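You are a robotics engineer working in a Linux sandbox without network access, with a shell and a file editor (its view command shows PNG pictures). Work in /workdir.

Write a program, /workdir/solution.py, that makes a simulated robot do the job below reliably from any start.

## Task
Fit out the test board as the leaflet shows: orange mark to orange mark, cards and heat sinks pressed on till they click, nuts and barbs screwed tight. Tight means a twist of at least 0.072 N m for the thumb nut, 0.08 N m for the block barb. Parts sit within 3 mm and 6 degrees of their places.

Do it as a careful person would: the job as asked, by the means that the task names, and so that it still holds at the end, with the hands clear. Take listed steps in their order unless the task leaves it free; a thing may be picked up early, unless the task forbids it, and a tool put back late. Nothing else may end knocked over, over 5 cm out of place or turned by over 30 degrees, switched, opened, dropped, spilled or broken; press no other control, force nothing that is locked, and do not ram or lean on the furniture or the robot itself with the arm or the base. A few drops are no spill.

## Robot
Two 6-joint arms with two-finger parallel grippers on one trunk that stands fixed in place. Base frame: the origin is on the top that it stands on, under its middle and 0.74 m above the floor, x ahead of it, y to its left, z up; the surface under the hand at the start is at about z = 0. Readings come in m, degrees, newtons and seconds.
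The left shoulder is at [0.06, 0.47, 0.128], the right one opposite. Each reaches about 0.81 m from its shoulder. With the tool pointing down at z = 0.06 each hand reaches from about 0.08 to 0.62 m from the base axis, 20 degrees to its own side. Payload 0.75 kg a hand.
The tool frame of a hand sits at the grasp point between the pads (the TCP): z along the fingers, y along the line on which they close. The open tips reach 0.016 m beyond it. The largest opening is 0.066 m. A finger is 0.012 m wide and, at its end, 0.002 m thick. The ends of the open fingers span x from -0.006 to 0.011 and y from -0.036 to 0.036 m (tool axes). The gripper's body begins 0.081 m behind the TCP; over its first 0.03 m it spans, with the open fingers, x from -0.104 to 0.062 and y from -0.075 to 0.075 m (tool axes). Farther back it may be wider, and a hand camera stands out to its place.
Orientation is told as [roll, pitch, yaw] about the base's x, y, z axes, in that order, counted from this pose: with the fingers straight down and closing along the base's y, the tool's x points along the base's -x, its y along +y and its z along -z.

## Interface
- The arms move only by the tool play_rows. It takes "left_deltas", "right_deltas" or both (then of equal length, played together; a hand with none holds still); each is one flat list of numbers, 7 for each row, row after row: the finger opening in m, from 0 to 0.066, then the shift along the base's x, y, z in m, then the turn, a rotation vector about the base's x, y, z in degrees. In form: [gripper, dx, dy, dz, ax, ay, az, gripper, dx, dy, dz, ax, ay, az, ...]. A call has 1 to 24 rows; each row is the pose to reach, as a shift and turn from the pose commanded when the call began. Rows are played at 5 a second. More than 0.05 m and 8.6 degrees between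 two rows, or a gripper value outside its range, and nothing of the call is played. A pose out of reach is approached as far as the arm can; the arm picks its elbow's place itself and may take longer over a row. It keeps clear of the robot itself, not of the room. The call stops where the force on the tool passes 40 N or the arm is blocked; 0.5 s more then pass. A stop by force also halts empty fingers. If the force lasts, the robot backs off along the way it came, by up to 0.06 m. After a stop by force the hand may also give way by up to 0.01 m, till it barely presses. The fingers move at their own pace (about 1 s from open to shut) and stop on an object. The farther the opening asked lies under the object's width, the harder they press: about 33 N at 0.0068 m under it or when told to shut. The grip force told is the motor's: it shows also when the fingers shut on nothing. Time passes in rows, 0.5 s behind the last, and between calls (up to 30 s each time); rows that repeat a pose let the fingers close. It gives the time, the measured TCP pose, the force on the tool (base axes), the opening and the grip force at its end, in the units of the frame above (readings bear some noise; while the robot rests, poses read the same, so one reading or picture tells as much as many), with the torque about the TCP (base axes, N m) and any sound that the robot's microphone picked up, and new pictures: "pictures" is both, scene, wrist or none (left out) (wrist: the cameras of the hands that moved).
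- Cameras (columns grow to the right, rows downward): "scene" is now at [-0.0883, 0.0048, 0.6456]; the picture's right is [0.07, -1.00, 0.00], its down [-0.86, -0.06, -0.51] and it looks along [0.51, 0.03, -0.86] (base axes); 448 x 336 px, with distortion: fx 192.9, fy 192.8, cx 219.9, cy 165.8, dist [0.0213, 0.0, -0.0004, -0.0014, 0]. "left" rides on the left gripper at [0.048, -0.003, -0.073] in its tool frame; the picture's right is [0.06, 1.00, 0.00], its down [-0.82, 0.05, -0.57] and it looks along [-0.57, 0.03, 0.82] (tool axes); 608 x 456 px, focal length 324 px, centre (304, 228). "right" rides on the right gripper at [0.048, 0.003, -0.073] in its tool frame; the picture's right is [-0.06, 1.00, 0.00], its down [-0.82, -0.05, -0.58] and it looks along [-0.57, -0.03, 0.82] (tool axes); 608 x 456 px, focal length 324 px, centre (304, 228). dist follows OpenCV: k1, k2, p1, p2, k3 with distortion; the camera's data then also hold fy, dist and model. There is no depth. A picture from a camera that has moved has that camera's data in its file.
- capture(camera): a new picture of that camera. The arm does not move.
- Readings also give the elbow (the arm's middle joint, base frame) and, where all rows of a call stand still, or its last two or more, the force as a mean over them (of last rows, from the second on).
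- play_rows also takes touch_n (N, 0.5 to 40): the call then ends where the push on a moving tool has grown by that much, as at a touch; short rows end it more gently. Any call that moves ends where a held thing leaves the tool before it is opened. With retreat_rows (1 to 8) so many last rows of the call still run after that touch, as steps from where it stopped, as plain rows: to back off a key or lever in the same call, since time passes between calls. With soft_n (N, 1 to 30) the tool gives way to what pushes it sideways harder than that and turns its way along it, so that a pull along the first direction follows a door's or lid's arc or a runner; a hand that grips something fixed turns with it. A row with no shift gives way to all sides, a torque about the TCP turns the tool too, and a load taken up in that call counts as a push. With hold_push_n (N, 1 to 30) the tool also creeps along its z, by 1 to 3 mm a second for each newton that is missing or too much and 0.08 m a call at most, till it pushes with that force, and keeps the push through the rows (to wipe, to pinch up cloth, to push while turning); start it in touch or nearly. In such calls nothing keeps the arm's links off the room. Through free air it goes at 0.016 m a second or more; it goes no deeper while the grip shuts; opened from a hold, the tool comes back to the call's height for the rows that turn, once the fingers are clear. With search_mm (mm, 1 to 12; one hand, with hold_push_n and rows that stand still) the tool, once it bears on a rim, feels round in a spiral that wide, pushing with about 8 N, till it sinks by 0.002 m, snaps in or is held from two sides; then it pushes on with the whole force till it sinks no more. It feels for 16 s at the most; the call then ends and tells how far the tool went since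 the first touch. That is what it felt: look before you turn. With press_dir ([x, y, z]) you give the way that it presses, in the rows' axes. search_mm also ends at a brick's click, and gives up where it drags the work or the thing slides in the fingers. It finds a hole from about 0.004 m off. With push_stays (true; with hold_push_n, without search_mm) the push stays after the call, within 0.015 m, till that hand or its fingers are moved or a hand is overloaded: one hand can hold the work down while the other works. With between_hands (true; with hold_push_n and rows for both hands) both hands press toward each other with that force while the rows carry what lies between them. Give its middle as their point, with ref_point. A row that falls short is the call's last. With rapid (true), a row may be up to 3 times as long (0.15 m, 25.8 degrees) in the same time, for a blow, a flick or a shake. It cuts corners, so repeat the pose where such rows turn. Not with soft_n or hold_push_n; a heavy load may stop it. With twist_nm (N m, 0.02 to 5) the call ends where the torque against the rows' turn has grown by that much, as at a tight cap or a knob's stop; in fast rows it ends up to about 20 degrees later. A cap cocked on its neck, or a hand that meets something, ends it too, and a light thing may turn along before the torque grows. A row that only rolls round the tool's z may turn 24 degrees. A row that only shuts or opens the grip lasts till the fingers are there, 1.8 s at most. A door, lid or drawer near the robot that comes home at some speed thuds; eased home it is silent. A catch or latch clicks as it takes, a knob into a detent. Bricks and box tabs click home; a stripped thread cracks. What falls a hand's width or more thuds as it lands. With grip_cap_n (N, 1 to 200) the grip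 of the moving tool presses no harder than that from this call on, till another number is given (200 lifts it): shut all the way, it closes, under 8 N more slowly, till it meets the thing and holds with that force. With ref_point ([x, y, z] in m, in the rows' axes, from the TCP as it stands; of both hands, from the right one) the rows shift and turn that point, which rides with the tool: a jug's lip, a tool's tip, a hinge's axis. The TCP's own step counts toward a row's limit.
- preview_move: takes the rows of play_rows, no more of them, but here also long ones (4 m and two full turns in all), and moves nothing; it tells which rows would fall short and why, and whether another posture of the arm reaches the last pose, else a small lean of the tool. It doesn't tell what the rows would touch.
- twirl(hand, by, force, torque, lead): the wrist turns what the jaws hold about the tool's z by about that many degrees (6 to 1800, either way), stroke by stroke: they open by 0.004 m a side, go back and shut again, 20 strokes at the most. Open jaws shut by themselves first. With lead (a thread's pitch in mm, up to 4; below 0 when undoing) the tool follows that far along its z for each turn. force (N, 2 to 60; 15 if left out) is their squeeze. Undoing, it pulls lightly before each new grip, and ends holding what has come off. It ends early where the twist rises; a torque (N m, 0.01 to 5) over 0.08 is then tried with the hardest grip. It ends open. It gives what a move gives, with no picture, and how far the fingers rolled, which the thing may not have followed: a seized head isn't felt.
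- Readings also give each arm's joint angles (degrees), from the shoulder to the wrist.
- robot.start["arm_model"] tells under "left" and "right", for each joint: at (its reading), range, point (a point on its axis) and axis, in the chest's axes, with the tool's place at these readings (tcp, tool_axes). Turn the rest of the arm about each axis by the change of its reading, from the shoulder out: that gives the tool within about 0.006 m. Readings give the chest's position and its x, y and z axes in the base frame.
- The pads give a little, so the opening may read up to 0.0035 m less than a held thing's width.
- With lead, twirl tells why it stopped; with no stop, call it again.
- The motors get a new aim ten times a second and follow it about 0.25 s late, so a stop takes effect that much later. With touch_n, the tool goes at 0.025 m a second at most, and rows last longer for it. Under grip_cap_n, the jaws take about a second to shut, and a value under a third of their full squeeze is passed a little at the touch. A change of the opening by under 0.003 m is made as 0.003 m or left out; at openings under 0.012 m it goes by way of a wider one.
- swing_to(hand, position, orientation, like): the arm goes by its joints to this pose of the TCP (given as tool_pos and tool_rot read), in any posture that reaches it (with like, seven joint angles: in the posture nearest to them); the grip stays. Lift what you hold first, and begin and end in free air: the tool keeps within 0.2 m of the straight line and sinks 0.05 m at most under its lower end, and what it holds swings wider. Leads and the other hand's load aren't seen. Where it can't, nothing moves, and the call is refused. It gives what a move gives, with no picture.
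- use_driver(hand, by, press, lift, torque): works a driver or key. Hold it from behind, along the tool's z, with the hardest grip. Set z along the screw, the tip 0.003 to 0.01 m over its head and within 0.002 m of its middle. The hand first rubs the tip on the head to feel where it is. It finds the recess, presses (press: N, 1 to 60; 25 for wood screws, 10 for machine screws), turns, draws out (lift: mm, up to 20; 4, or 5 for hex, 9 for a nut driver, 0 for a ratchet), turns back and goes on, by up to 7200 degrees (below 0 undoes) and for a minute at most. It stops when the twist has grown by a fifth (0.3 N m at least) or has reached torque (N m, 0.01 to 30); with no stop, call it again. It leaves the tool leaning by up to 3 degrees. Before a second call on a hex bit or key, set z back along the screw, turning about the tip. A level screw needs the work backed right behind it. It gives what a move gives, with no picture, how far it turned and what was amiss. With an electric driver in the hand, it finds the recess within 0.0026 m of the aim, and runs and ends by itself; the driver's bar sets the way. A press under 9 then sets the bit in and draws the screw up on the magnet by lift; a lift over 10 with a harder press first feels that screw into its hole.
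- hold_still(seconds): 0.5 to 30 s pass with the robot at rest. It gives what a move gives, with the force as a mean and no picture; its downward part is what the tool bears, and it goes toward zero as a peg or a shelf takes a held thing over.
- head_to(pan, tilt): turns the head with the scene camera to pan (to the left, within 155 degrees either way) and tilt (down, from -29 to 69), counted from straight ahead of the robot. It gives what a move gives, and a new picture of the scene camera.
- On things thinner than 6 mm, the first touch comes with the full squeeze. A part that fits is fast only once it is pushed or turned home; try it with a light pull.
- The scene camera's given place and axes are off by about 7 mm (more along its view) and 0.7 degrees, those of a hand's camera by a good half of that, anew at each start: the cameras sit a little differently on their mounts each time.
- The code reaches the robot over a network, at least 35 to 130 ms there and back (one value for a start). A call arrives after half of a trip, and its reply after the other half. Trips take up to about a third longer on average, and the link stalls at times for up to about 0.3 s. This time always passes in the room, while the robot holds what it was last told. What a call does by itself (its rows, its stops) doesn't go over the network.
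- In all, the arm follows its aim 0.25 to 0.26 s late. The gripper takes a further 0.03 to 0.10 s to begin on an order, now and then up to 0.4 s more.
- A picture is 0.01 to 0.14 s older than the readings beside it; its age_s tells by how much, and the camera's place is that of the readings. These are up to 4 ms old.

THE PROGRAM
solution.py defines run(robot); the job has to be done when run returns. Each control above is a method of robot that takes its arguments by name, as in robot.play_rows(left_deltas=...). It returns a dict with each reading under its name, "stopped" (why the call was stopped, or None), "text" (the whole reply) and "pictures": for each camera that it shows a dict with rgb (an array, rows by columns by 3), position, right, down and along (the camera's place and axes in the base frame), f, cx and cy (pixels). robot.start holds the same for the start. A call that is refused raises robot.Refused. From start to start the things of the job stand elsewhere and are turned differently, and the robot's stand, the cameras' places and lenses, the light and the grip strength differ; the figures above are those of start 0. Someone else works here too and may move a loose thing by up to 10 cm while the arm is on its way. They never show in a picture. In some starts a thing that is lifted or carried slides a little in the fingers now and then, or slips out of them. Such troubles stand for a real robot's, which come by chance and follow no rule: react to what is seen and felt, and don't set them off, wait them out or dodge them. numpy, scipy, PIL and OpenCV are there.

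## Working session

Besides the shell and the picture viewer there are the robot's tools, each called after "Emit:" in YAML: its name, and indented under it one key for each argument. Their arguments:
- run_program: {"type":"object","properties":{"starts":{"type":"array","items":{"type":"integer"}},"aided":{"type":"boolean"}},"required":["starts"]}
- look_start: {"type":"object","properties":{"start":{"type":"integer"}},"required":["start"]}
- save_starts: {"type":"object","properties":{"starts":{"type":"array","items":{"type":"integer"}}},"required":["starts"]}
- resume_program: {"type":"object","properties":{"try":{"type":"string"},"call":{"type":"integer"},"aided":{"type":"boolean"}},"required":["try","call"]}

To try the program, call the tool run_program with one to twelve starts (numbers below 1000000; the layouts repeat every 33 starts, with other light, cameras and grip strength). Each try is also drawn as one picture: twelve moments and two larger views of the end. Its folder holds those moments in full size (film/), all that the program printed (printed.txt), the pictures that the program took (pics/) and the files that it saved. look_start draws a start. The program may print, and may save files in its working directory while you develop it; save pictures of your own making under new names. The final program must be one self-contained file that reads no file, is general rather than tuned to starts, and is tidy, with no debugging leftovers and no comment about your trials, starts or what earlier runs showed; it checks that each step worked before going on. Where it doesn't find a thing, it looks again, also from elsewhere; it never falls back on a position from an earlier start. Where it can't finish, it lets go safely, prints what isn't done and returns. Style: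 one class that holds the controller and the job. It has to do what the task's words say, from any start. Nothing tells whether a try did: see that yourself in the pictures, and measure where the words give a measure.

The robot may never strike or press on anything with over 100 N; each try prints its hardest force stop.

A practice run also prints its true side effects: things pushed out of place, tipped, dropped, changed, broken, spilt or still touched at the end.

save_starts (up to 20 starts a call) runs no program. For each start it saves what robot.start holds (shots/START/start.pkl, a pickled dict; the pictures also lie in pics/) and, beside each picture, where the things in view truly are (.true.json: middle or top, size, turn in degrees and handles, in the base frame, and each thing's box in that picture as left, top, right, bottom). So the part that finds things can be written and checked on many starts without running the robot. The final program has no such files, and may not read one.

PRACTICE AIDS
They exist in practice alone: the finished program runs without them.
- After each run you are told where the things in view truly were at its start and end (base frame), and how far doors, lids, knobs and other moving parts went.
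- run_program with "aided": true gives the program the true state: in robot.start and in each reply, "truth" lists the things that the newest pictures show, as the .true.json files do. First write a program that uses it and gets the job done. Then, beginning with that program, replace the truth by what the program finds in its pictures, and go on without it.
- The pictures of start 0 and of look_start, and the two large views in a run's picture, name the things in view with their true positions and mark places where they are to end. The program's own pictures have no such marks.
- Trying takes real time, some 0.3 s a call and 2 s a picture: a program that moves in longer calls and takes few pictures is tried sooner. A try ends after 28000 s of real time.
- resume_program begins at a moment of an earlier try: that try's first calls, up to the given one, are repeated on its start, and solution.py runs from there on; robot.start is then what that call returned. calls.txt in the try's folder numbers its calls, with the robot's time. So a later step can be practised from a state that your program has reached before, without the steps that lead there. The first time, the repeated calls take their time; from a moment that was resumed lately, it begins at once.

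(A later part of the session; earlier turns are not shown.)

```bash
cd /workdir; sed -n 1660,2040p solution.py
```

```text
                if gains[best] < 0.006 * len(spots) + 1:
                    break
                view, sights[best] = self.visit(arm, q[best]), False
                if view:
                    views.append(view)
                    counts += tally(view)

    # -------------------------------------------------------------------------- finding the parts

    def find_leaflet(self, views):
        def score(poses, fine):
            return likeness(LEAFLET, poses, views, fine)[0]

        seeds = grid(np.arange(300, 345, 5), np.arange(-80, 105, 5), np.radians([-4, -2, 0, 2, 4]))
        poses = frame(seeds * (1, 1, 0)) @ about(Z, seeds[:, 2])
        poses, values = climb(score, poses[np.argsort(-score(poses, 0))[:8]], (3, 3, 0, 0, 0, DEG), self.random)
        if values[0] > 0.2:
            self.leaflet = poses[0]

    def ground(self, ignored=None):
        """The height map of what a part can lie on."""
        heights = np.zeros(MAP_SHAPE, np.int16)
        for model, T in self.furniture() + self.resting(ignored):
            heap(heights, model, T)
        return heights

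    def candidates(self, kind, views, poses, count, known=(), sharp=False):
        """The best fits to the pictures that grow out of the poses and the known ones, best first."""
        def score(poses, fine):
            edges, tints = likeness(kind.model, poses, views, fine or sharp)
            return edges + 0.5 * tints + 0.25 * at_home(kind, poses)

        poses = poses[poses[:, 2, 3] < 70]
        poses = np.vstack([distinct(kind, poses, score(poses, 0), count), np.reshape(known, (-1, 4, 4))])
        if not len(poses):
            return []
        sway = min(8 / kind.radius, 0.25)
        poses = climb(score, poses, (2.5, 2.5, 1.5, sway / 2, sway / 2, sway), self.random, 4)[0]
        poses = np.vstack([poses[:count], poses[0] @ kind.twins])
        poses, values = climb(score, poses, (1.5, 1.5, 1.5, sway / 2, sway / 2, sway / 2), self.random, 5)
        poses = right_way_up(kind, poses)
        return [Record(kind=kind, pose=pose, score=value, seat=None, failures=0) for pose, value in zip(poses, values)]

    def noted(self, kind, ignored=None):
        return sum(part.kind is kind and part is not ignored for part in self.parts)

    def missing(self, kind):
        return max(len(kind.seats) - self.noted(kind), 0)

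    def loose_parts(self):
        return [part for part in self.parts if part.seat is None]

    def unexplained(self, views, bare_board=True, ignored=None):
        """Copies of the views with all that is known masked. bare_board: nothing loose is expected on the board."""
        fixtures, others = self.furniture()[:2], self.furniture()[2:]
        bodies = self.resting(ignored) + [(PCB, UPRIGHT)] * bare_board
        return [masked(masked(view, others, rim=8), bodies, fixtures) for view in views]

    def is_new(self, part, blanks):
        """Whether a candidate is neither a known part nor one of the blanks, which have proved to be none."""
        taken = [T[:3, 3] for _, T in self.resting()] + [place for kind, place in blanks if kind is part.kind]
        if (length(np.reshape(taken, (-1, 3)) - part.pose[:3, 3]) < 11).any():
            return False
        overlaps = touching(carry(part.pose, part.kind.outline), -1.5, self.resting()).any()
        return not overlaps or self.perch(part.kind, part.pose) is not None

    def identify(self, views, region, bare_board):
        """Adds the missing parts that the pictures show in the region. Gives the candidates that need a closer look."""
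        ground, views, doubtful = self.ground(), self.unexplained(views, bare_board), []
        for kind in filter(self.missing, LARGE_KINDS):
            poses = dropped(kind, poses_on_edges(kind, views, region), ground, True)
            for part in self.candidates(kind, views, poses, 8 + len(kind.homes), kind.homes):
                if part.score > 0.4 and self.missing(kind) and self.is_new(part, self.blanks):
                    if part.score < 0.68:
                        doubtful.append(part)
                        break
                    self.parts.append(part)
                    views = [masked(view, [(kind.model, part.pose)]) for view in views]
        if doubtful or not any(map(self.missing, SMALL_KINDS)):
            return doubtful
        views, found = [masked(view, [(RACK, UPRIGHT)] * bare_board) for view in views], []
        for place, strength in list(zip(*knots_in(views, region)))[:10 + 2 * sum(map(self.missing, SMALL_KINDS))]:
            near = [view for view in views if unhidden(view, np.r_[place, 10][None], ())[0]]
            rivals = [part for kind in SMALL_KINDS for part in self.candidates(
                kind, near, dropped(kind, poses_around(kind, place, 0.75 * kind.radius), ground), 3)[:1]]
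            if len(rivals) > 1:
                second, best = sorted(rivals, key=lambda part: part.score)[-2:]
                sure = best.score > max(0.68, second.score + 0.06) and strength > 0.68
                found.append((best.score + strength + 0.3 * bool(self.missing(best.kind)), sure, best))
        for _, sure, part in sorted(found, key=lambda entry: -entry[0]):
            if self.is_new(part, self.blanks):
                (self.parts if sure and self.missing(part.kind) else doubtful).append(part)
        return doubtful[:2 * sum(map(self.missing, SMALL_KINDS))]

    def look_closely(self, part, arms, near=None):
        """Two pictures of a part from near by and from different sides, by the first of the arms that gets them."""
        spot, views, heights = part.pose[:3, 3], [], self.heights(part)[0]
        for arm in arms:
            q = self.camera_at(arm, spot, 0.6, np.array([125, 175]) + part.kind.radius, 900, 150)
            q = q[within_range(arm, q, 2 * DEG) & self.is_free(arm, q, 3, 66, alone=True)]
            rays = (true_tool(arm, q) @ mount_frame(arm))[:, :3, 3] - spot
            line = spot + rays * np.linspace(0.08, 0.9, 30)[:, None, None]
            costs = (np.abs(q - (arm.q if near is None else near)).max(1) + 2 * (1 - unit(rays)[:, 2]) + length(rays) / 100
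                     + 0.5 * np.minimum((line[..., 2] < height_at(heights, line)).sum(0), 6))
            for _ in range(min(len(q), 5)):
                best = np.argmin(costs)
                views += filter(None, [self.visit(arm, q[best])])
                if len(views) > 1:
                    return views
                costs += 8 * np.maximum(0.6 - length(unit(rays) - unit(rays[best])), 0)
        return views

    def nearest_arms(self, place):
        return sorted(self.free_arms(), key=lambda arm: length(arm.shoulder[:2, 3] - place[:2]))

    def bodies_near(self, kind, pose, ignored=None):
        return [(model, T) for model, T in self.resting(ignored)
                if length(T[:3, 3] - pose[:3, 3]) < 60 + kind.radius + length(model.corners).max()]

    def sights_of(self, part, views):
        """The part in each picture, with all that may hide it."""
        bodies = self.bodies_near(part.kind, part.pose, part) + self.furniture()[:2]
        return [(part.kind.model, view, view.blockers + bodies) for view in views]

    def perch(self, kind, pose):
        """The free seat on which a part at that pose stands the right way round, or None."""
        for seat in self.free_seats(kind):
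            steps = gap(pose, kind.seats[seat] @ spins_of(kind))
            if length(steps[0, :2]) < 3 and -3 < steps[0, 2] < kind.entry + 1 and length(steps[:, 3:]).min() < 14 * DEG:
                return seat
        return None

    def best_fit(self, part, kind, views, rest):
        """The exact pose at which a part of that kind, near the part's noted place, best suits close pictures."""
        place, ground = part.pose[:2, 3], self.ground(part)
        sights, fits = [(kind.model, *sight[1:]) for sight in self.sights_of(part, views)], []
        flat, loose = doubt_of((2, 2, 0.5), (0.15, 0.15, 8)), doubt_of(2, 200 / kind.radius)

        def attempt(start, doubt, reaches=(6, 3, 2, 2)):
            seen, _, share = fit_edges(sights, start, doubt, reaches=reaches)
            edges, tints = likeness(kind.model, seen[None], rest, 1)
            pose, home = dropped(kind, seen[None], ground)[0], at_home(kind, seen[None])[0]
            adrift = abs(np.clip(pose[2, 3] - seen[2, 3], -6, 4 if kind is MEMORY else 20))
            value = share + 0.5 * edges[0] + 0.25 * (tints[0] + home) + 0.04 * (doubt is flat)
            if self.perch(kind, seen) is not None:
                value = max(value, share + 0.33 * (share > 0.38))
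            elif not home:
                value -= 0.03 * max(adrift - 2, 0)
            if kind is SPRING:
                value += 0.4 * likeness(COILS, seen[None], rest, 1)[0][0] - 0.02
            if kind is MEMORY:
                value += 0.12 * (mark_evidence(sights, seen) - 1)
            fits.append(Record(kind=kind, seen=seen, pose=pose if doubt is flat and adrift < 2 else seen, share=share,
                               doubt=doubt, value=value))

        def both_ways(pose):
            free, straight = levelled(kind, pose)
            attempt(dropped(kind, straight[None], ground)[0], flat)
            under = height_at(ground, carry(free, grid(*np.linspace(-1.1, 1.1, 25) * kind.half[:, None])))
            if np.ptp(under) > 2 and not at_home(kind, free[None])[0]:
                attempt(free, loose)

        def best():
            return max(fits, key=lambda fit: fit.value, default=Record(kind=kind, seen=part.pose, value=0, share=0))

        poses = poses_on_edges(kind, rest, place + [[-24], [24]], 6000) if kind.folds else poses_around(kind, place, 18)
        homes = kind.homes[length(kind.homes[:, :2, 3] - place) < 15]
        poses = dropped(kind, poses, ground, kind.folds > 0)
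        found = self.candidates(kind, rest, poses, 8, [part.pose, *homes], not kind.folds)
        for option in found:
            if option.score > found[0].score - 0.15:
                both_ways(option.pose)
        if not kind.folds:
            edges, tints = likeness(kind.model, poses, rest, 2)
            for pose in distinct(kind, poses, edges + 0.25 * tints, 8, 8):
                both_ways(pose)
        for home in homes:
            attempt(home, flat)
        seats = kind.seats[self.free_seats(kind)]
        for seat in seats[length(seats[:, :2, 3] - place) < 20]:
            for pose in stances(kind, seat):
                attempt(pose, doubt_of((1, 1, 2), 3))
                if kind.folds == 1:
                    attempt(pose @ frame(kind.foot) @ HALF_TURN @ frame(-kind.foot), loose)
        if kind is MEMORY and fits and not at_home(kind, best().seen[None])[0]:
            twins, doubt = best().seen @ kind.twins, best().doubt
            for twin in (twins[:, None] @ frame(grid((0, -4, 4), [0], (0, -3.5, 3.5, -7, 7)))).reshape(-1, 4, 4):
                attempt(twin, doubt)
        for steps in ((2.5, 5, 9), (1.5, 2.7, 4)) * bool(fits):
            doubt, start = best().doubt, best().seen
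            start = dropped(kind, start[None], ground)[0] if doubt is flat else start
            for way in start[:3, np.argsort(np.abs(start[2, :3]))[:2]].T:
                for step in (*steps, *np.negative(steps)):
                    attempt(frame(step * way) @ start, doubt, (3, 2, 2))
        return best()

    def locate(self, part, views):
        """Notes a part's exact pose, and for a small one its kind, from close pictures. Tells whether it is there."""
        rest = self.unexplained(views, False, part)
        fits = [self.best_fit(part, kind, views, rest) for kind in rivals_of(part.kind)]
        best = max(fits, key=lambda fit: fit.value + 0.1 * (self.noted(fit.kind, part) < len(fit.kind.seats)))
        trusted = not part.failures and any(part is known for known in self.parts)
        bar = 0.7 + 0.15 * at_home(best.kind, best.seen[None])[0] - max(0.13 * (best.kind is BARB), 0.07 * trusted)
        if best.share < 0.17 or best.value < bar:
            return False
        part.pose, part.seen = right_way_up(best.kind, np.array([best.pose, best.seen]))
        part.kind, part.share = best.kind, best.share
        return True

    def examine(self, part, arms, near=None):
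        """Takes new pictures of a part and locates it in them. Tells whether it is still there."""
        return self.locate(part, self.look_closely(part, arms, near))

    def find_again(self, part, arms, near=None):
        """Locates a noted part anew. One that is not there any more is struck off."""
        kind, place = part.kind, part.pose[:3, 3]
        if not self.examine(part, arms, near):
            self.parts, self.missed_at = [other for other in self.parts if other is not part], place
            raise Setback(f'the {kind.name} is not where it was')
        if part.kind is not kind:
            raise Setback(f'that is a {part.kind.name}, not a {kind.name}')

    def take_stock(self, views, region, bare_board):
        """Looks over the region, and closer where in doubt, till no part is missing or no candidate is left."""
        for attempt in range(6):
            self.furnish(75 if self.missing(LARGE_KINDS[0]) else 32)
            if attempt == 0:
                self.survey(views, region, 2)
            if self.leaflet is None:
                self.find_leaflet(views)
            doubtful = self.identify(views, region, bare_board)
            self.furnish(75 if self.missing(LARGE_KINDS[0]) else 32)
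            for part in doubtful:
                place, rivals = part.pose[:3, 3], rivals_of(part.kind)
                if any(map(self.missing, rivals)) and self.is_new(part, self.blanks):
                    real = self.examine(part, self.nearest_arms(place)) and self.is_new(part, [])
                    self.parts += [part] * real
                    self.blanks += [(kind, place) for kind in rivals if not real]
            if not (doubtful and any(map(self.missing, KINDS))):
                break
        self.furnish()

    def search(self, kind):
        """Looks for a missing part: around the place where one has just been missed, at its seats, then all over the table.

        Where too many of one kind are noted, one of them has been mistaken, so they are looked for anew as well."""
        self.parts = [part for part in self.parts if part.seat is not None or self.noted(part.kind) <= len(part.kind.seats)]
        places, self.missed_at = [self.missed_at] * (self.missed_at is not None), None
        stages = [(np.clip(place[:2] + [[-135], [135]], *TABLE), False) for place in places] + [(TABLE, True), (TABLE, False)]
        for stages_left, (region, bare_board) in enumerate(stages, 1 - len(stages)):
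            self.blanks *= bool(stages_left)
            for arm in self.arms:
                self.park(arm)
            self.take_stock([], region, bare_board)
            for seat in self.free_seats(kind) * (stages_left == -2 or not stages_left):
                part = Record(kind=kind, pose=raised(kind.seats[seat], kind.lodged), seat=None, failures=0)
                if self.missing(kind) and self.examine(part, self.nearest_arms(part.pose[:3, 3])) and self.is_new(part, []):
                    self.parts.append(part)
            if not self.missing(kind):
                return

    # -------------------------------------------------------------------------- choosing grasps

    def reach_costs(self, arm, tools, widths, part, rise):
        """What it costs to have the hand at each of the tool frames around the part; infinite where it can't.

        The hand must also get to stand back from there, and to rise by that much. Frames cost more near the robot itself
        and the ends of the joints' ranges, with the elbow almost stretched, and where something has gone wrong."""
        shape, tools = tools.shape[:-2], tools.reshape(-1, 4, 4)
        widths, q = np.broadcast_to(widths, shape).ravel(), joints_for(arm, tools)
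        rows = np.flatnonzero(within_range(arm, q) & (carry(tools, PALM.corners)[..., 2].min(1) > 5))
        ends = np.repeat(q[None], 3, 0)
        if len(rows):
            ends[1:, rows] = joints_for(arm, backed(tools[rows], STAND_OFF)), joints_for(arm, raised(tools[rows], rise))
        rows, costs = rows[within_range(arm, ends[:, rows], 0.3 * DEG).all(0)], np.full(len(q), np.inf)
        for width in np.unique(widths[rows]):
            own = rows[widths[rows] == width]
            for end, play, cost in ((0, PLAY[0], np.inf), (1, PLAY[0], 0.6), (0, PLAY[1], 0.0)):
                own = own[self.is_free(arm, ends[end, own], 0, min(width + play, 66), part, alone=True)]
                costs[own] = cost
        costs[rows] += 0.3 * np.maximum(5 - off_own_body(arm, q[rows]), 0)
        slack = np.abs(ends[..., None, :] - JOINT_RANGE[arm.name]).min(2) / DEG
        costs += 0.4 * (np.maximum(1 - slack[0] / (15, 15, 15, 20, 15, 40), 0) ** 2).sum(1)
        costs += np.maximum(2.5 - slack.min((0, 2)), 0) + np.maximum(1.85 - q[:, 2] / (29 * DEG), 0) ** 2
        for mishap in self.mishaps:
            costs += 1.5 * (length(carry(tools, HAND_MARKS) - carry(mishap, HAND_MARKS)).mean(1) < 22)
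        return costs.reshape(shape)

    def grasp_costs(self, part, poses, rise):
        """The costs of all grasps at each of the part's poses (arms x poses x grasps)."""
        kind = part.kind
        return kind.cost + np.array([self.reach_costs(arm, poses[:, None] @ kind.tool, kind.width, part, rise)
                                     for arm in self.arms])

    def free_seats(self, kind):
        taken = [part.seat for part in self.parts if part.kind is kind]
        return [seat for seat in range(len(kind.seats)) if seat not in taken]

    def table_places(self, part, rests):
        """Poses in which the part can be put down on the bare table, half of them within reach of both arms."""
        kind, heights = part.kind, self.heights(part)[0]
        count = np.clip(15000 // len(kind.grasps), 80, 400)
        room = cv2.distanceTransform(np.uint8(heights <= heights.min()), cv2.DIST_L2, 3)
        spots = np.c_[self.random.uniform(*TABLE, (20000, 2)), np.zeros(20000)]
        spots = spots[room.take(cell_of(spots)) > kind.radius + 12]
        shared = np.max([length(spots - arm.shoulder[:3, 3]) for arm in self.arms], 0)
        spots = np.vstack([self.random.choice(spots[np.argsort(shared)[:960]], count), spots[length(spots) < 420][:count]])
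        rests = rests[self.random.choice(len(rests), len(spots)) * (self.random.random(len(spots)) < 0.4)]
        rests = rests @ spins_of(kind)[self.random.integers(kind.folds or 1, size=len(spots))]
        return on_table(kind, frame(spots) @ about(Z, self.random.uniform(0, 2 * np.pi, len(spots))) @ rests)

    def meeting_places(self, count):
        """Poses in the air between the arms at which one can hand a part to the other."""
        spots = carry(self.base, self.random.uniform((190, -70, 170), (400, 70, 330), (count, 3)))
        return frame(spots, Rotation.from_quat(self.random.normal(size=(count, 4))).as_matrix())

    def hands_agree(self, kind, first, width):
        """Which of a kind's grasps leave room for another hand that holds the part with the first."""
        bodies = hand_bodies(first, width + PLAY[1])
        points = np.array([hand_points(width + PLAY[1])[0] for width in kind.width])
        places = carry(kind.tool, points)
        return ~touching(places, 6 + 6 * (points[..., 2] < -40), bodies).any(1)

    def plan(self, part, thorough, aside=False):
        """What it costs to get the part fitted from each grasp of each arm, and from each stop on the way.

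        thorough: with stops at all. aside: the part is to be put down on the table in any case."""
        kind = part.kind
        seats = (kind.seats[self.free_seats(kind), None] @ spins_of(kind)[:kind.folds or 1]).reshape(-1, 4, 4)
        final = np.where(kind.fits, self.grasp_costs(part, seats, kind.entry + 25).min(1), np.inf)
        plan = Record(held=final, table=np.zeros((0, 4, 4)), air=np.zeros((0, 4, 4)))
        if not (thorough or aside):
            return plan
        plan.table = self.table_places(part, kind.rests)
        at_rest = self.grasp_costs(part, plan.table, LIFT)
        if kind.radius > 50:
            plan.air = self.meeting_places(900)
            in_air = self.grasp_costs(part, plan.air, 0)
            clash = np.where([self.hands_agree(kind, *grasp) for grasp in zip(kind.tool, kind.width)], 0, np.inf)
        for _ in range(3):
            plan.from_table = STOP_COST + (at_rest + plan.held[:, None]).min((0, 2))
            held = (at_rest + plan.from_table[:, None]).min(1)
            if len(plan.air):
                plan.from_air = STOP_COST + in_air + plan.held[:, None]
                onward = np.array([(plan.from_air[::-1] + row).min(2) for row in clash]).transpose(1, 2, 0)
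                held = np.minimum(held, (in_air + onward).min(1))
            plan.held = np.minimum(final, held)
        if aside:
            plan.from_table, plan.air = np.minimum(plan.from_table, 20), plan.air[:0]
            plan.held = (at_rest + plan.from_table[:, None]).min(1)
        return plan

    def choose_grasp(self, part, plan):
        """The best of the listed grasps of a resting part: its cost, the arm and the grasp."""
        costs = self.grasp_costs(part, part.pose[None], LIFT)[:, 0] + plan.held
        costs += self.random.uniform(0, 0.02, costs.shape)
        side, number = np.unravel_index(np.argmin(costs), costs.shape)
        return costs[side, number], self.arms[side], part.kind.grasps[number]

    def table_stops(self, arm, part, grip, width, plan):
        """The cost and the pose at which the hand best lets go of the part at one of the plan's places on the table.

        Where the hand would get too low, it sets the part down tilted or drops it a little."""
        righting = unit(np.cross((plan.table @ invert(grip))[:, :3, 2], -Z))
        best = np.inf, None
        for degrees, height, cost in ((0, 0, 0), (7, 0, 1.5), (0, 3, 2), (12, 2, 4), (20, 3, 9)):
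            if cost + plan.from_table.min() < best[0]:
                poses = nudged(plan.table, np.c_[0 * righting, degrees * DEG * righting])
                poses = raised(on_table(part.kind, poses), height)
                costs = cost + np.minimum(plan.from_table, 20) + self.reach_costs(arm, poses @ invert(grip), width, part, LIFT)
                best = min(best, (costs.min(), poses[np.argmin(costs)]), key=lambda stop: stop[0])
        return best

    def air_stops(self, arm, part, grip, width, plan):
        """What it costs to pass the part on, at each of the plan's places in the air and to each grasp."""
        if not len(plan.air):
            return np.full((1, 1), np.inf)
        costs = self.reach_costs(arm, plan.air @ invert(grip), width, part, 0)[:, None] + plan.from_air[int(arm is self.arms[0])]
        return np.where(self.hands_agree(part.kind, invert(grip), width), costs, np.inf)

    def improvise(self, part, plan):
```

```bash
cd /workdir; sed -n 2040,2400p solution.py
```

```text
    def improvise(self, part, plan):
        """Grasps for a part that the listed ones don't get at, each with its cost and its arm."""
        kind, found = part.kind, []
        numbers, tools, starts, skews = stray_grasps(kind, self.random, 60000)
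        steep = np.flatnonzero(((part.pose @ starts)[:, 2, 2] < -0.3) & (skews < 22 * DEG))
        for arm in self.arms:
            rows = steep[within_range(arm, joints_for(arm, part.pose @ starts[steep]))][:3000]
            for rim in (-2.5, 2):
                ends = between_fingers(kind, tools[rows], rim)
                rows = rows[(np.abs(ends * [[-1], [1]] - kind.width[numbers[rows]] / 2) < 0.8).all(0)]
            low, high = between_fingers(kind, starts[rows], 2)
            centred, spans = starts[rows] @ frame(np.outer(low + high, Y) / 2), 2 * np.ceil((high - low) / 2)
            levers = length(carry(invert(tools[rows]), kind.bulk[None])[:, 0, ::2] - (3, 10))
            costs = 4 + np.sinh(skews[rows] / (7 * DEG)) + levers / 15
            costs += 2 * self.reach_costs(arm, part.pose @ centred, spans, part, LIFT) + np.where(spans > 61, np.inf, 0)
            for k in np.argsort(costs)[:min(np.isfinite(costs).sum(), 5)]:
                grasp = Record(tool=tools[rows[k]], start=centred[k], width=kind.width[numbers[rows[k]]], span=spans[k],
                               fits=False)
                if not touching(carry(grasp.start, hand_points(grasp.span + 2)[0]), 0, [(kind.model, UPRIGHT)]).any():
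                    hold = arm, part, invert(grasp.tool), grasp.width, plan
                    found.append((costs[k] + min(self.table_stops(*hold)[0], self.air_stops(*hold).min(), 25), arm, grasp))
        return found

    def best_grasp(self, part, aside):
        """The cost, the arm and the grasp by which a resting part is best taken, and the plan for what follows."""
        for thorough in (False, True):
            plan = self.plan(part, thorough, aside)
            best = self.choose_grasp(part, plan)
            if best[0] < STOP_COST or aside:
                break
        for bar in (6, 12, 20, 30):
            if len(plan.table) and best[0] > plan.from_table.min() + bar:
                best = min([best, *self.improvise(part, plan)], key=lambda option: option[0])
        return *best, plan

    # -------------------------------------------------------------------------- taking and putting down

    def opening_at(self, arm, tool, width, part):
        """How far the fingers can open around a part, with the tool there."""
        wide = min(width + PLAY[1], 66)
        roomy = self.is_free(arm, joints_for(arm, tool)[None], 0, wide, part, alone=True)[0]
        return wide if roomy else min(width + PLAY[0], 66)

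    def holds(self, arm):
        return arm.load is not None and max(arm.grasp.width - 4, 0.8) < arm.width < arm.grasp.width + 2.5

    def make_do(self, arm):
        """Where the shut fingers have their part by another width than they should, takes that as a hold to carry it by."""
        if not self.holds(arm) and arm.opening == 0 and arm.width > 2:
            arm.grasp = Record(tool=arm.grasp.tool, width=arm.width + 1, fits=False)

    def holder(self, part):
        return next((arm for arm in self.arms if arm.load is part), None)

    def held_pose(self, arm):
        return self.tool(arm) @ arm.grip

    def shut(self, arm, squeeze):
        self.set_fingers(arm, 0, grip_cap_n=squeeze)
        self.play(arm, [arm.q], touches=True)

    def take(self, arm, part, grasp):
        """Takes a part from where it rests, or from the other hand."""
        kind, tool, giver = part.kind, part.pose @ grasp.start, self.other(arm)
        opening, self.sought = self.opening_at(arm, tool, grasp.span, part), tool
        self.set_fingers(arm, opening, grip_cap_n=200)
        self.travel(arm, joints_for(arm, backed(tool, STAND_OFF)), rest=2)
        view = self.look(arm)
        doubt = doubt_along(view.pose[:3, 3] - part.seen[:3, 3], 0.25, 1, 30 / kind.radius)
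        seen, _, share = fit_edges(self.sights_of(part, [view]), part.seen, doubt)
        if share < 0.5 * part.share:
            raise Setback(f'the {kind.name} is not where it was')
        tool = frame((seen[:3, 3] - part.seen[:3, 3]) * (1, 1, giver.load is part)) @ tool
        self.slide(arm, backed(tool, 0.8 * STAND_OFF), backed(tool, 4), speed=12, rest=2)
        self.slide(arm, tool, speed=4, rest=2)
        for bar, tries in ((9, 1), (4, 5)):
            if length(gap(tool, self.tool(arm))[:3]) > bar:
                raise Setback(f'the fingers do not get around the {kind.name}')
            self.settle(arm, tool, frame(TIP * Z), np.r_[1.1, 1.1, min(kind.half[2] / 5, 1), [2 * DEG] * 3], tries)
        miss = gap(invert(self.tool(arm)) @ tool, UPRIGHT) * (1, 0, 1, 0, 1, 0)
        self.shut(arm, kind.squeeze)
        arm.load, arm.grasp, arm.grip, arm.share = part, grasp, nudged(UPRIGHT, miss) @ invert(grasp.tool), 0
        if grasp.start is not grasp.tool:
            self.make_do(arm)
        if not self.holds(arm):
            arm.load = None
            self.set_fingers(arm, opening)
            raise Setback(f'the fingers missed the {kind.name}')
        if giver.load is part:
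            self.let_go(giver)
        else:
            self.slide(arm, raised(self.tool(arm), LIFT), speed=8, rest=2)
        self.check_grip(arm)

    def call_witness(self, arm):
        """Has the other hand's camera look at the part that the arm holds from the side. Gives that arm if it got there."""
        other, kind, pose, now = self.other(arm), arm.load.kind, self.held_pose(arm), arm.q
        if other.load is not None or not kind.folds:
            return None
        q = self.camera_at(other, pose[:3, 3], 1.6, np.array([130, 210]) + 0.7 * kind.radius, 2000, 130)
        for arm.q in joints_for(arm, np.array([raised(self.tool(arm), height) for height in (-35, 0, 25)])):
            q = q[within_range(other, q, 2 * DEG) & self.is_free(other, q, 4, 66)]
        arm.q, eyes = now, (true_tool(other, q) @ mount_frame(other))[:, :3, 3]
        hidden = sum(hidden_by(model, (invert(T) @ pose)[:3, 3], carry(invert(T), eyes)) for model, T in self.bodies(arm)[2:])
        rays, side = eyes - pose[:3, 3], pose[:3, np.argmin(kind.half)] if len(kind.homes) else self.tool(arm)[:3, 1]
        costs = hidden + length(rays) / 400 + 0.1 * np.abs(q - other.q).max(1) - np.abs(unit(rays) @ side)
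        return next((other for goal in q[np.argsort(costs)[:4]] if self.reaches(other, goal)), None)

    def check_grip(self, arm, witness=None):
        """Finds where the part lies in the hand, from the hand's own picture and that of a witness."""
        own, beside = self.look(arm), witness and self.look(witness)
        if not self.holds(arm):
            raise Setback(f'the {arm.load.kind.name} has slipped out')
        grip, share, flipped = self.grip_in(arm, own, beside)
        if flipped:
            arm.grip, arm.grasp = arm.grip @ HALF_TURN, Record(**{**vars(arm.grasp), 'tool': HALF_TURN @ arm.grasp.tool})
            raise Setback(f'the {arm.load.kind.name} lies the other way round in the hand')
        arm.grip, arm.share = grip, share

    def grip_in(self, arm, own, beside):
        """The held part's frame in the tool's, how well the pictures bear it out, and whether it lies end for end.

        It may have slid or swung between the pads; from a grip that serves for fitting it hardly rolls out of their plane."""
        kind, back, pose, nominal = arm.load.kind, invert(own.tool), own.tool @ arm.grip, invert(arm.grasp.tool)
        views = [Record(rgb=view.rgb, f=view.f, centre=view.centre, pose=back @ view.pose,
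                        blockers=[(model, back @ T) for model, T in view.blockers]) for view in (own, beside) if view]
        views[0].blockers[:2] = hand_bodies(UPRIGHT, arm.grasp.width)[:2]
        for view in views[1:]:
            view.blockers += [(model, back @ T) for model, T in self.bodies_near(kind, pose)
                              if (T[:3, 3] - pose[:3, 3]) @ (beside.pose[:3, 3] - pose[:3, 3]) > 0]
        sights = [(kind.model, view, view.blockers + [(BOARD, back)]) for view in views]
        flat = np.array([0, 1, 0, 1, 0, 1]) * (arm.grasp.fits and kind.folds > 0)

        def score(poses, fine):
            edges, tints = likeness(kind.model, poses, views, fine)
            return edges + 0.5 * tints

        def fitted(start, doubt):
            grip, _, share = fit_edges(sights, start, doubt)
            askew = np.maximum(np.abs(gap(grip, nominal)) / np.r_[1.2, 1.2, 1.2, 2.5 * DEG, 2.5 * DEG, 1.5 * DEG] - 1, 0) @ flat
            return Record(grip=grip, share=share, askew=askew, value=share + score(grip[None], 1)[0] - 0.06 * askew)

        def in_plane(start):
            fit = fitted(start, loose)
            if fit.askew and beside:
                straight = nudged(start, -flat * gap(start, nominal))
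                return max(fit, fitted(straight, doubt_of((1.5, 0.03, 1.5), (0.05, 3, 0.05))), key=lambda fit: fit.value)
            return fit

        down, roll = -back[:3, 2] * (1, 0, 1), 18 * bool(beside and not arm.grasp.fits)
        ray = views[0].pose[:3, 3] - arm.grip[:3, 3]
        loose = doubt_of(1.5, 3) if beside else doubt_along(ray, 0.1 if arm.share else 0.25, 0.7, (1, 2, 1))
        best = in_plane(arm.grip)
        if arm.share and not beside and length(gap(best.grip, arm.grip)[:3]) > 0.7:
            best = fitted(arm.grip, doubt_along(down, 2, 0.2, (1, 2, 1)))
            if max(gap(best.grip, grip)[:3] @ down for grip in (arm.grip, nominal)) < -0.8:
                best = fitted(arm.grip, doubt_of(0.1, 0.5))
        if beside or not len(kind.homes):
            spread = np.r_[np.array([1, 0.3, 1]) * (2.5 if beside else 0.7), np.radians([1 + roll, 9, 1 + roll / 4])]
            draws, pads = self.random.normal(size=(6000 + 2000 * roll, 7)), frame((PAD_MIDDLE, 0, TIP - 5))
            steps = draws[:, :6] * spread + (1.5 + 3 * draws[:, 6:]) * np.r_[down, 0, 0, 0]
            poses = nudged(pads, steps) @ invert(pads) @ nudged(arm.grip, -flat * gap(arm.grip, nominal))
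            poses = climb(score, poses[np.argsort(-score(poses, 0))[:10]], 0.3 * spread, self.random)[0]
            slid = frame(np.outer((2, 4, 6), down)) @ arm.grip
            moved = max(map(in_plane, [*poses[:5], *slid]), key=lambda fit: fit.value)
            along = moved.grip @ frame(np.outer((-10, -5, 5, 10), kind.long))
            moved = max([moved, *map(in_plane, along[:4 * bool(beside and len(kind.homes))])], key=lambda fit: fit.value)
            if moved.value > best.value + 0.04 and moved.share > (0.9 * best.share if beside else 1.15 * best.share + 0.04):
                best = moved
        return best.grip, best.share, bool(beside) and kind.folds == 1 and mark_evidence(sights, best.grip) < -0.7

    def let_go(self, arm):
        """Opens the fingers and draws the hand back."""
        self.relax(arm)
        part, tool = arm.load, self.tool(arm)
        opening = self.opening_at(arm, tool, arm.grasp.width, part)
        part.pose, arm.load = self.held_pose(arm), None
        self.set_fingers(arm, opening)
        self.relax(arm)
        self.slide(arm, backed(tool, STAND_OFF), speed=10, rest=2)

    def put_down(self, arm, pose):
        part, self.sought = arm.load, pose @ invert(arm.grip)
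        self.travel(arm, joints_for(arm, raised(self.sought, LIFT)), rest=2)
        self.check_grip(arm)
        tool = pose @ invert(arm.grip)
        self.slide(arm, raised(tool, 15), raised(tool, 4), speed=12, rest=2)
        self.slide(arm, raised(tool, -2.5), speed=3, rest=2, touches=True)
        self.let_go(arm)
        part.pose = pose

    def can_pass(self, arm, pose, grasp):
        """Whether the other hand can take the held part at that pose with that grasp, and this one draw back then."""
        part, taker, now, clear = arm.load, self.other(arm), arm.q, True
        given, taken = pose @ invert(arm.grip), pose @ grasp.tool
        for arm.q in joints_for(arm, np.array([backed(given, STAND_OFF), given])):
            clear &= self.is_free(taker, joints_for(taker, np.array([taken, backed(taken, STAND_OFF)])), 0,
                                  grasp.width + PLAY[1], part).all()
        arm.q = now
        return clear

    def hand_over(self, arm, places, costs):
        """Takes the part to the best meeting place (costs: places x the other hand's grasps) that suits both hands.

        The other hand takes it over there, unless it has shifted too far on the way."""
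        part = arm.load
        for place, number in np.transpose(np.unravel_index(np.argsort(costs, None)[:200], costs.shape)):
            grasp = part.kind.grasps[number]
            if np.isfinite(costs[place, number]) and self.can_pass(arm, places[place], grasp):
                self.travel(arm, joints_for(arm, places[place] @ invert(arm.grip)), rest=2)
                for _ in range(3):
                    self.check_grip(arm, self.call_witness(arm))
                    if arm.share > 0.3:
                        break
                part.pose = part.seen = self.held_pose(arm)
                part.share = 0.4
                if self.can_pass(arm, part.pose, grasp):
                    self.take(self.other(arm), part, grasp)
                return
        raise Setback(f'the hands cannot pass the {part.kind.name}')

    def move_on(self, arm, plan, direct):
        """Takes the held part to its seat if direct and if the grip allows that, else to the best stop on the way."""
        part, kind, width = arm.load, arm.load.kind, arm.grasp.width
        seats, to_tool = self.free_seats(kind), invert(arm.grip)
        poses = kind.seats[seats, None] @ spins_of(kind)
        costs = self.reach_costs(arm, raised(poses, 1) @ to_tool, width, part, kind.entry + 25)
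        if kind.way == 'screw':
            costs += np.abs(joints_for(arm, poses @ to_tool)[..., 5] + 0.9 * STROKE)
        if direct and arm.grasp.fits:
            if np.isfinite(costs).any():
                seat, spin = np.unravel_index(np.argmin(costs), costs.shape)
                return self.fit(arm, seats[seat], poses[seat, spin])
            meant = raised(poses, 1) @ arm.grasp.tool
            self.mishaps += list(meant[np.isfinite(self.reach_costs(arm, meant, width, part, kind.entry + 25))][:2])
        plan = plan if len(plan.table) else self.plan(part, True)
        cost, pose = self.table_stops(arm, part, arm.grip, width, plan)
        in_air = self.air_stops(arm, part, arm.grip, width, plan)
        if in_air.min() < cost:
            return self.hand_over(arm, plan.air, in_air)
        if pose is None:
            places = self.table_places(part, frame(axes=(DOWN @ arm.grip)[None, :3, :3]))
            pose = self.table_stops(arm, part, arm.grip, width, Record(table=places, from_table=np.zeros(len(places))))[1]
        if pose is None:
            raise Setback(f'there is no place for the {kind.name}')
        return self.put_down(arm, pose)

    def pushes(self, arm, part, shift):
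        """The cost and the frame at which the shut fingertips best begin to move a resting part by the shift.

        They push it from behind where there is room, and else drag it by its top."""
        way, draw, count = unit(shift), self.random.uniform, 15000
        points = carry(part.pose, part.kind.outline)
        low, middle, high = points[:, 2].min(), part.pose[:3, 3], points[:, 2].max()
        tips = middle + way * draw(((points - middle) @ way).min() - 10, 0.3 * part.kind.radius, (count, 1))
        tips[:, 2] = draw(low + 5, high + 3, count)
        leans = self.random.normal(size=(count, 2)) * draw(0.3, 1, (count, 1))
        tools = facing(np.c_[leans, -np.ones(count)], about(Z, draw(0, 7, count))[:, :3, 1], tips) @ frame((-PAD_MIDDLE, 0, -TIP))
        tools, model = tools[within_range(arm, joints_for(arm, tools))][:2500], [(part.kind.model, part.pose)]
        fingers = carry(tools, hand_points(0)[0][hand_points(0)[1] < 2])
        meets = touching(fingers + 7 * way, 0, model) | touching(fingers - 2.5 * Z, 0, model)
        tools = tools[~touching(fingers, 0.8, model).any(1) & meets.any(1)]
        tips = tools[:, :3, 3] + TIP * tools[:, :3, 2]
        costs = (tips[:, 2] - low) / (high - low) + tools[:, 2, 2] + (tips[:, 2] > high) * length((tips - middle)[:, :2]) / 30
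        for share in np.linspace(0, 1, 4)[:4 * len(tools)]:
            costs += self.reach_costs(arm, frame(share * (shift + 4 * way) - 3 * Z) @ tools, -PLAY[0], part, LIFT)
        return (costs.min(), tools[np.argmin(costs)]) if len(tools) else (np.inf, None)

    def shove(self, part):
        """Pushes a part that no grasp gets at to a place where one does."""
        kind, ground, options = part.kind, self.ground(part), []
        shifts = about(Z, np.arange(24) * np.pi / 12)[:, None, :3, 0] * np.arange(8, 161, 8)[:, None]
        poses = dropped(kind, (frame(shifts) @ part.pose).reshape(-1, 4, 4), ground).reshape(24, -1, 4, 4)
        clear = np.logical_and.accumulate(poses[..., 2, 3] < part.pose[2, 3] + 1.5, 1) & (length(shifts) > 10)
        shifts, poses = shifts[clear], poses[clear]
        gains = self.grasp_costs(part, poses, LIFT).min((0, 2)) + length(shifts) / 60 if len(poses) else []
        for k in np.argsort(gains)[:min(np.isfinite(gains).sum(), 60)][::3]:
            for arm in self.free_arms():
                cost, tool = self.pushes(arm, part, shifts[k])
                options.append((cost + gains[k], arm, tool, k))
        cost, arm, tool, k = min(options, key=lambda option: option[0], default=[np.inf] * 4)
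        if not np.isfinite(cost):
            raise Setback(f'no grasp gets the {kind.name} fitted')
        self.sought = tool
        self.set_fingers(arm, 0)
        self.travel(arm, joints_for(arm, backed(tool, STAND_OFF)), rest=2)
        self.look(arm)
        self.slide(arm, backed(tool, 0.8 * STAND_OFF), backed(tool, 4), tool, speed=6, rest=2)
        self.settle(arm, tool, frame(TIP * Z), np.r_[1.1, 1.1, 1.1, [3 * DEG] * 3])
        self.slide(arm, raised(tool, -4), frame(shifts[k] + 4 * unit(shifts[k]) - 4 * Z) @ tool, speed=3, rest=2, touches=True)
        part.pose = poses[k]
        self.slide(arm, backed(self.tool(arm), STAND_OFF), speed=8, rest=2)

    def look_before_taking(self, part, aside):
        """Locates a resting part anew, if it can be with the hand that is likely to take it and from where that will be."""
        cost, arm, grasp, _ = self.best_grasp(part, aside)
        if np.isfinite(cost):
            self.find_again(part, [arm, self.other(arm)], joints_for(arm, part.pose @ grasp.start))
        else:
            self.find_again(part, self.nearest_arms(part.pose[:3, 3]))

    def pick_up(self, part, aside):
        """Takes a resting part in the way that gets it fitted best. Gives the plan for that, or None if there is no way."""
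        cost, arm, grasp, plan = self.best_grasp(part, aside)
        if not np.isfinite(cost):
            return None
        self.take(arm, part, grasp)
        return plan

    # -------------------------------------------------------------------------- fitting

    def height_over(self, arm, pose):
        return gap(self.held_pose(arm), pose)[2]

    def off_line(self, arm, pose):
        foot = frame(arm.load.kind.foot)
        return length(gap(self.held_pose(arm) @ foot, pose @ foot)[:2])

    def dip(self, arm, pose):
        """Brings the held part down on its first touch over the pose, the last of the way by the shoulder alone."""
        kind = arm.load.kind
        touch = joints_for(arm, nudged(raised(pose, kind.entry) @ invert(arm.grip), -arm.stray))
        down = -np.eye(6)[1] / jacobian(touch)[2, 1]
        leeway = np.r_[0.7, 0.7, 2, 1.2 * DEG, 1.2 * DEG, 0.6 / kind.radius if kind.folds else 10 * DEG]
        self.settle(arm, nudged(true_tool(arm, touch - 3 * down), arm.stray), arm.grip @ frame(kind.foot), leeway, 4)
        if self.off_line(arm, pose) > 3.5:
            raise Setback(f'the {kind.name} does not get over its place')
        depth = self.height_over(arm, pose) - kind.entry + 5
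        self.bear(arm, arm.q + np.outer([0.3, 0.6, 0.85, 1, 1], depth * down))

    def bear(self, arm, rows):
        if not self.play(arm, rows, touches=True):
            raise Setback(self.halt)

    def feel(self, arm, pose, sunk):
        """Leads the held part's foot along a widening spiral by the wrist, bearing down lightly, till it has sunk."""
        kind, t = arm.load.kind, np.linspace(0, 1, 49)[1:]
        foot = (invert(shoulder_frame(arm)) @ self.held_pose(arm) @ frame(kind.foot))[:3, 3]
        slopes, rows = jacobian(arm.q + joint_errors(arm, arm.q), foot), np.tile(arm.q, (len(t), 1))
        spiral = (0.5 + 3 * t)[:, None] * np.c_[np.cos(12 * np.pi * t), np.sin(12 * np.pi * t), 0 * t]
        rows[:, 3:] += spiral @ np.linalg.inv(slopes[[0, 1, 5], 3:]).T
        rows[:, 1] -= 4 / slopes[2, 1]
        for stretch in np.split(rows, 4)[:kind.rounds]:
            if self.height_over(arm, pose) > sunk:
                self.bear(arm, stretch)

    def insert(self, arm, pose):
        """Lowers the held part onto its studs or into its slot or socket, till it is lodged there or has clicked."""
        part, kind = arm.load, arm.load.kind
        witness = self.call_witness(arm) if len(kind.homes) or part.failures or arm.share < 0.25 else None
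        depth = kind.entry - kind.lodged
        sunk = kind.lodged + max(0.3 * depth - 0.7, depth - 3.2, 1.1)
        self.check_grip(arm, witness)
        for attempt in range(6):
            if not self.is_free(arm, joints_for(arm, raised(pose, 2) @ invert(arm.grip))[None], ignored=part, alone=True)[0]:
                raise Setback(f'the {kind.name} has shifted in the fingers')
            self.slide(arm, raised(pose, kind.entry + 7) @ invert(arm.grip), speed=6, rest=2)
            self.check_grip(arm, witness)
            self.clicked = False
            self.dip(arm, frame(np.r_[self.random.normal(0, 0.25 * attempt, 2), 0]) @ pose)
            self.feel(arm, pose, sunk)
```

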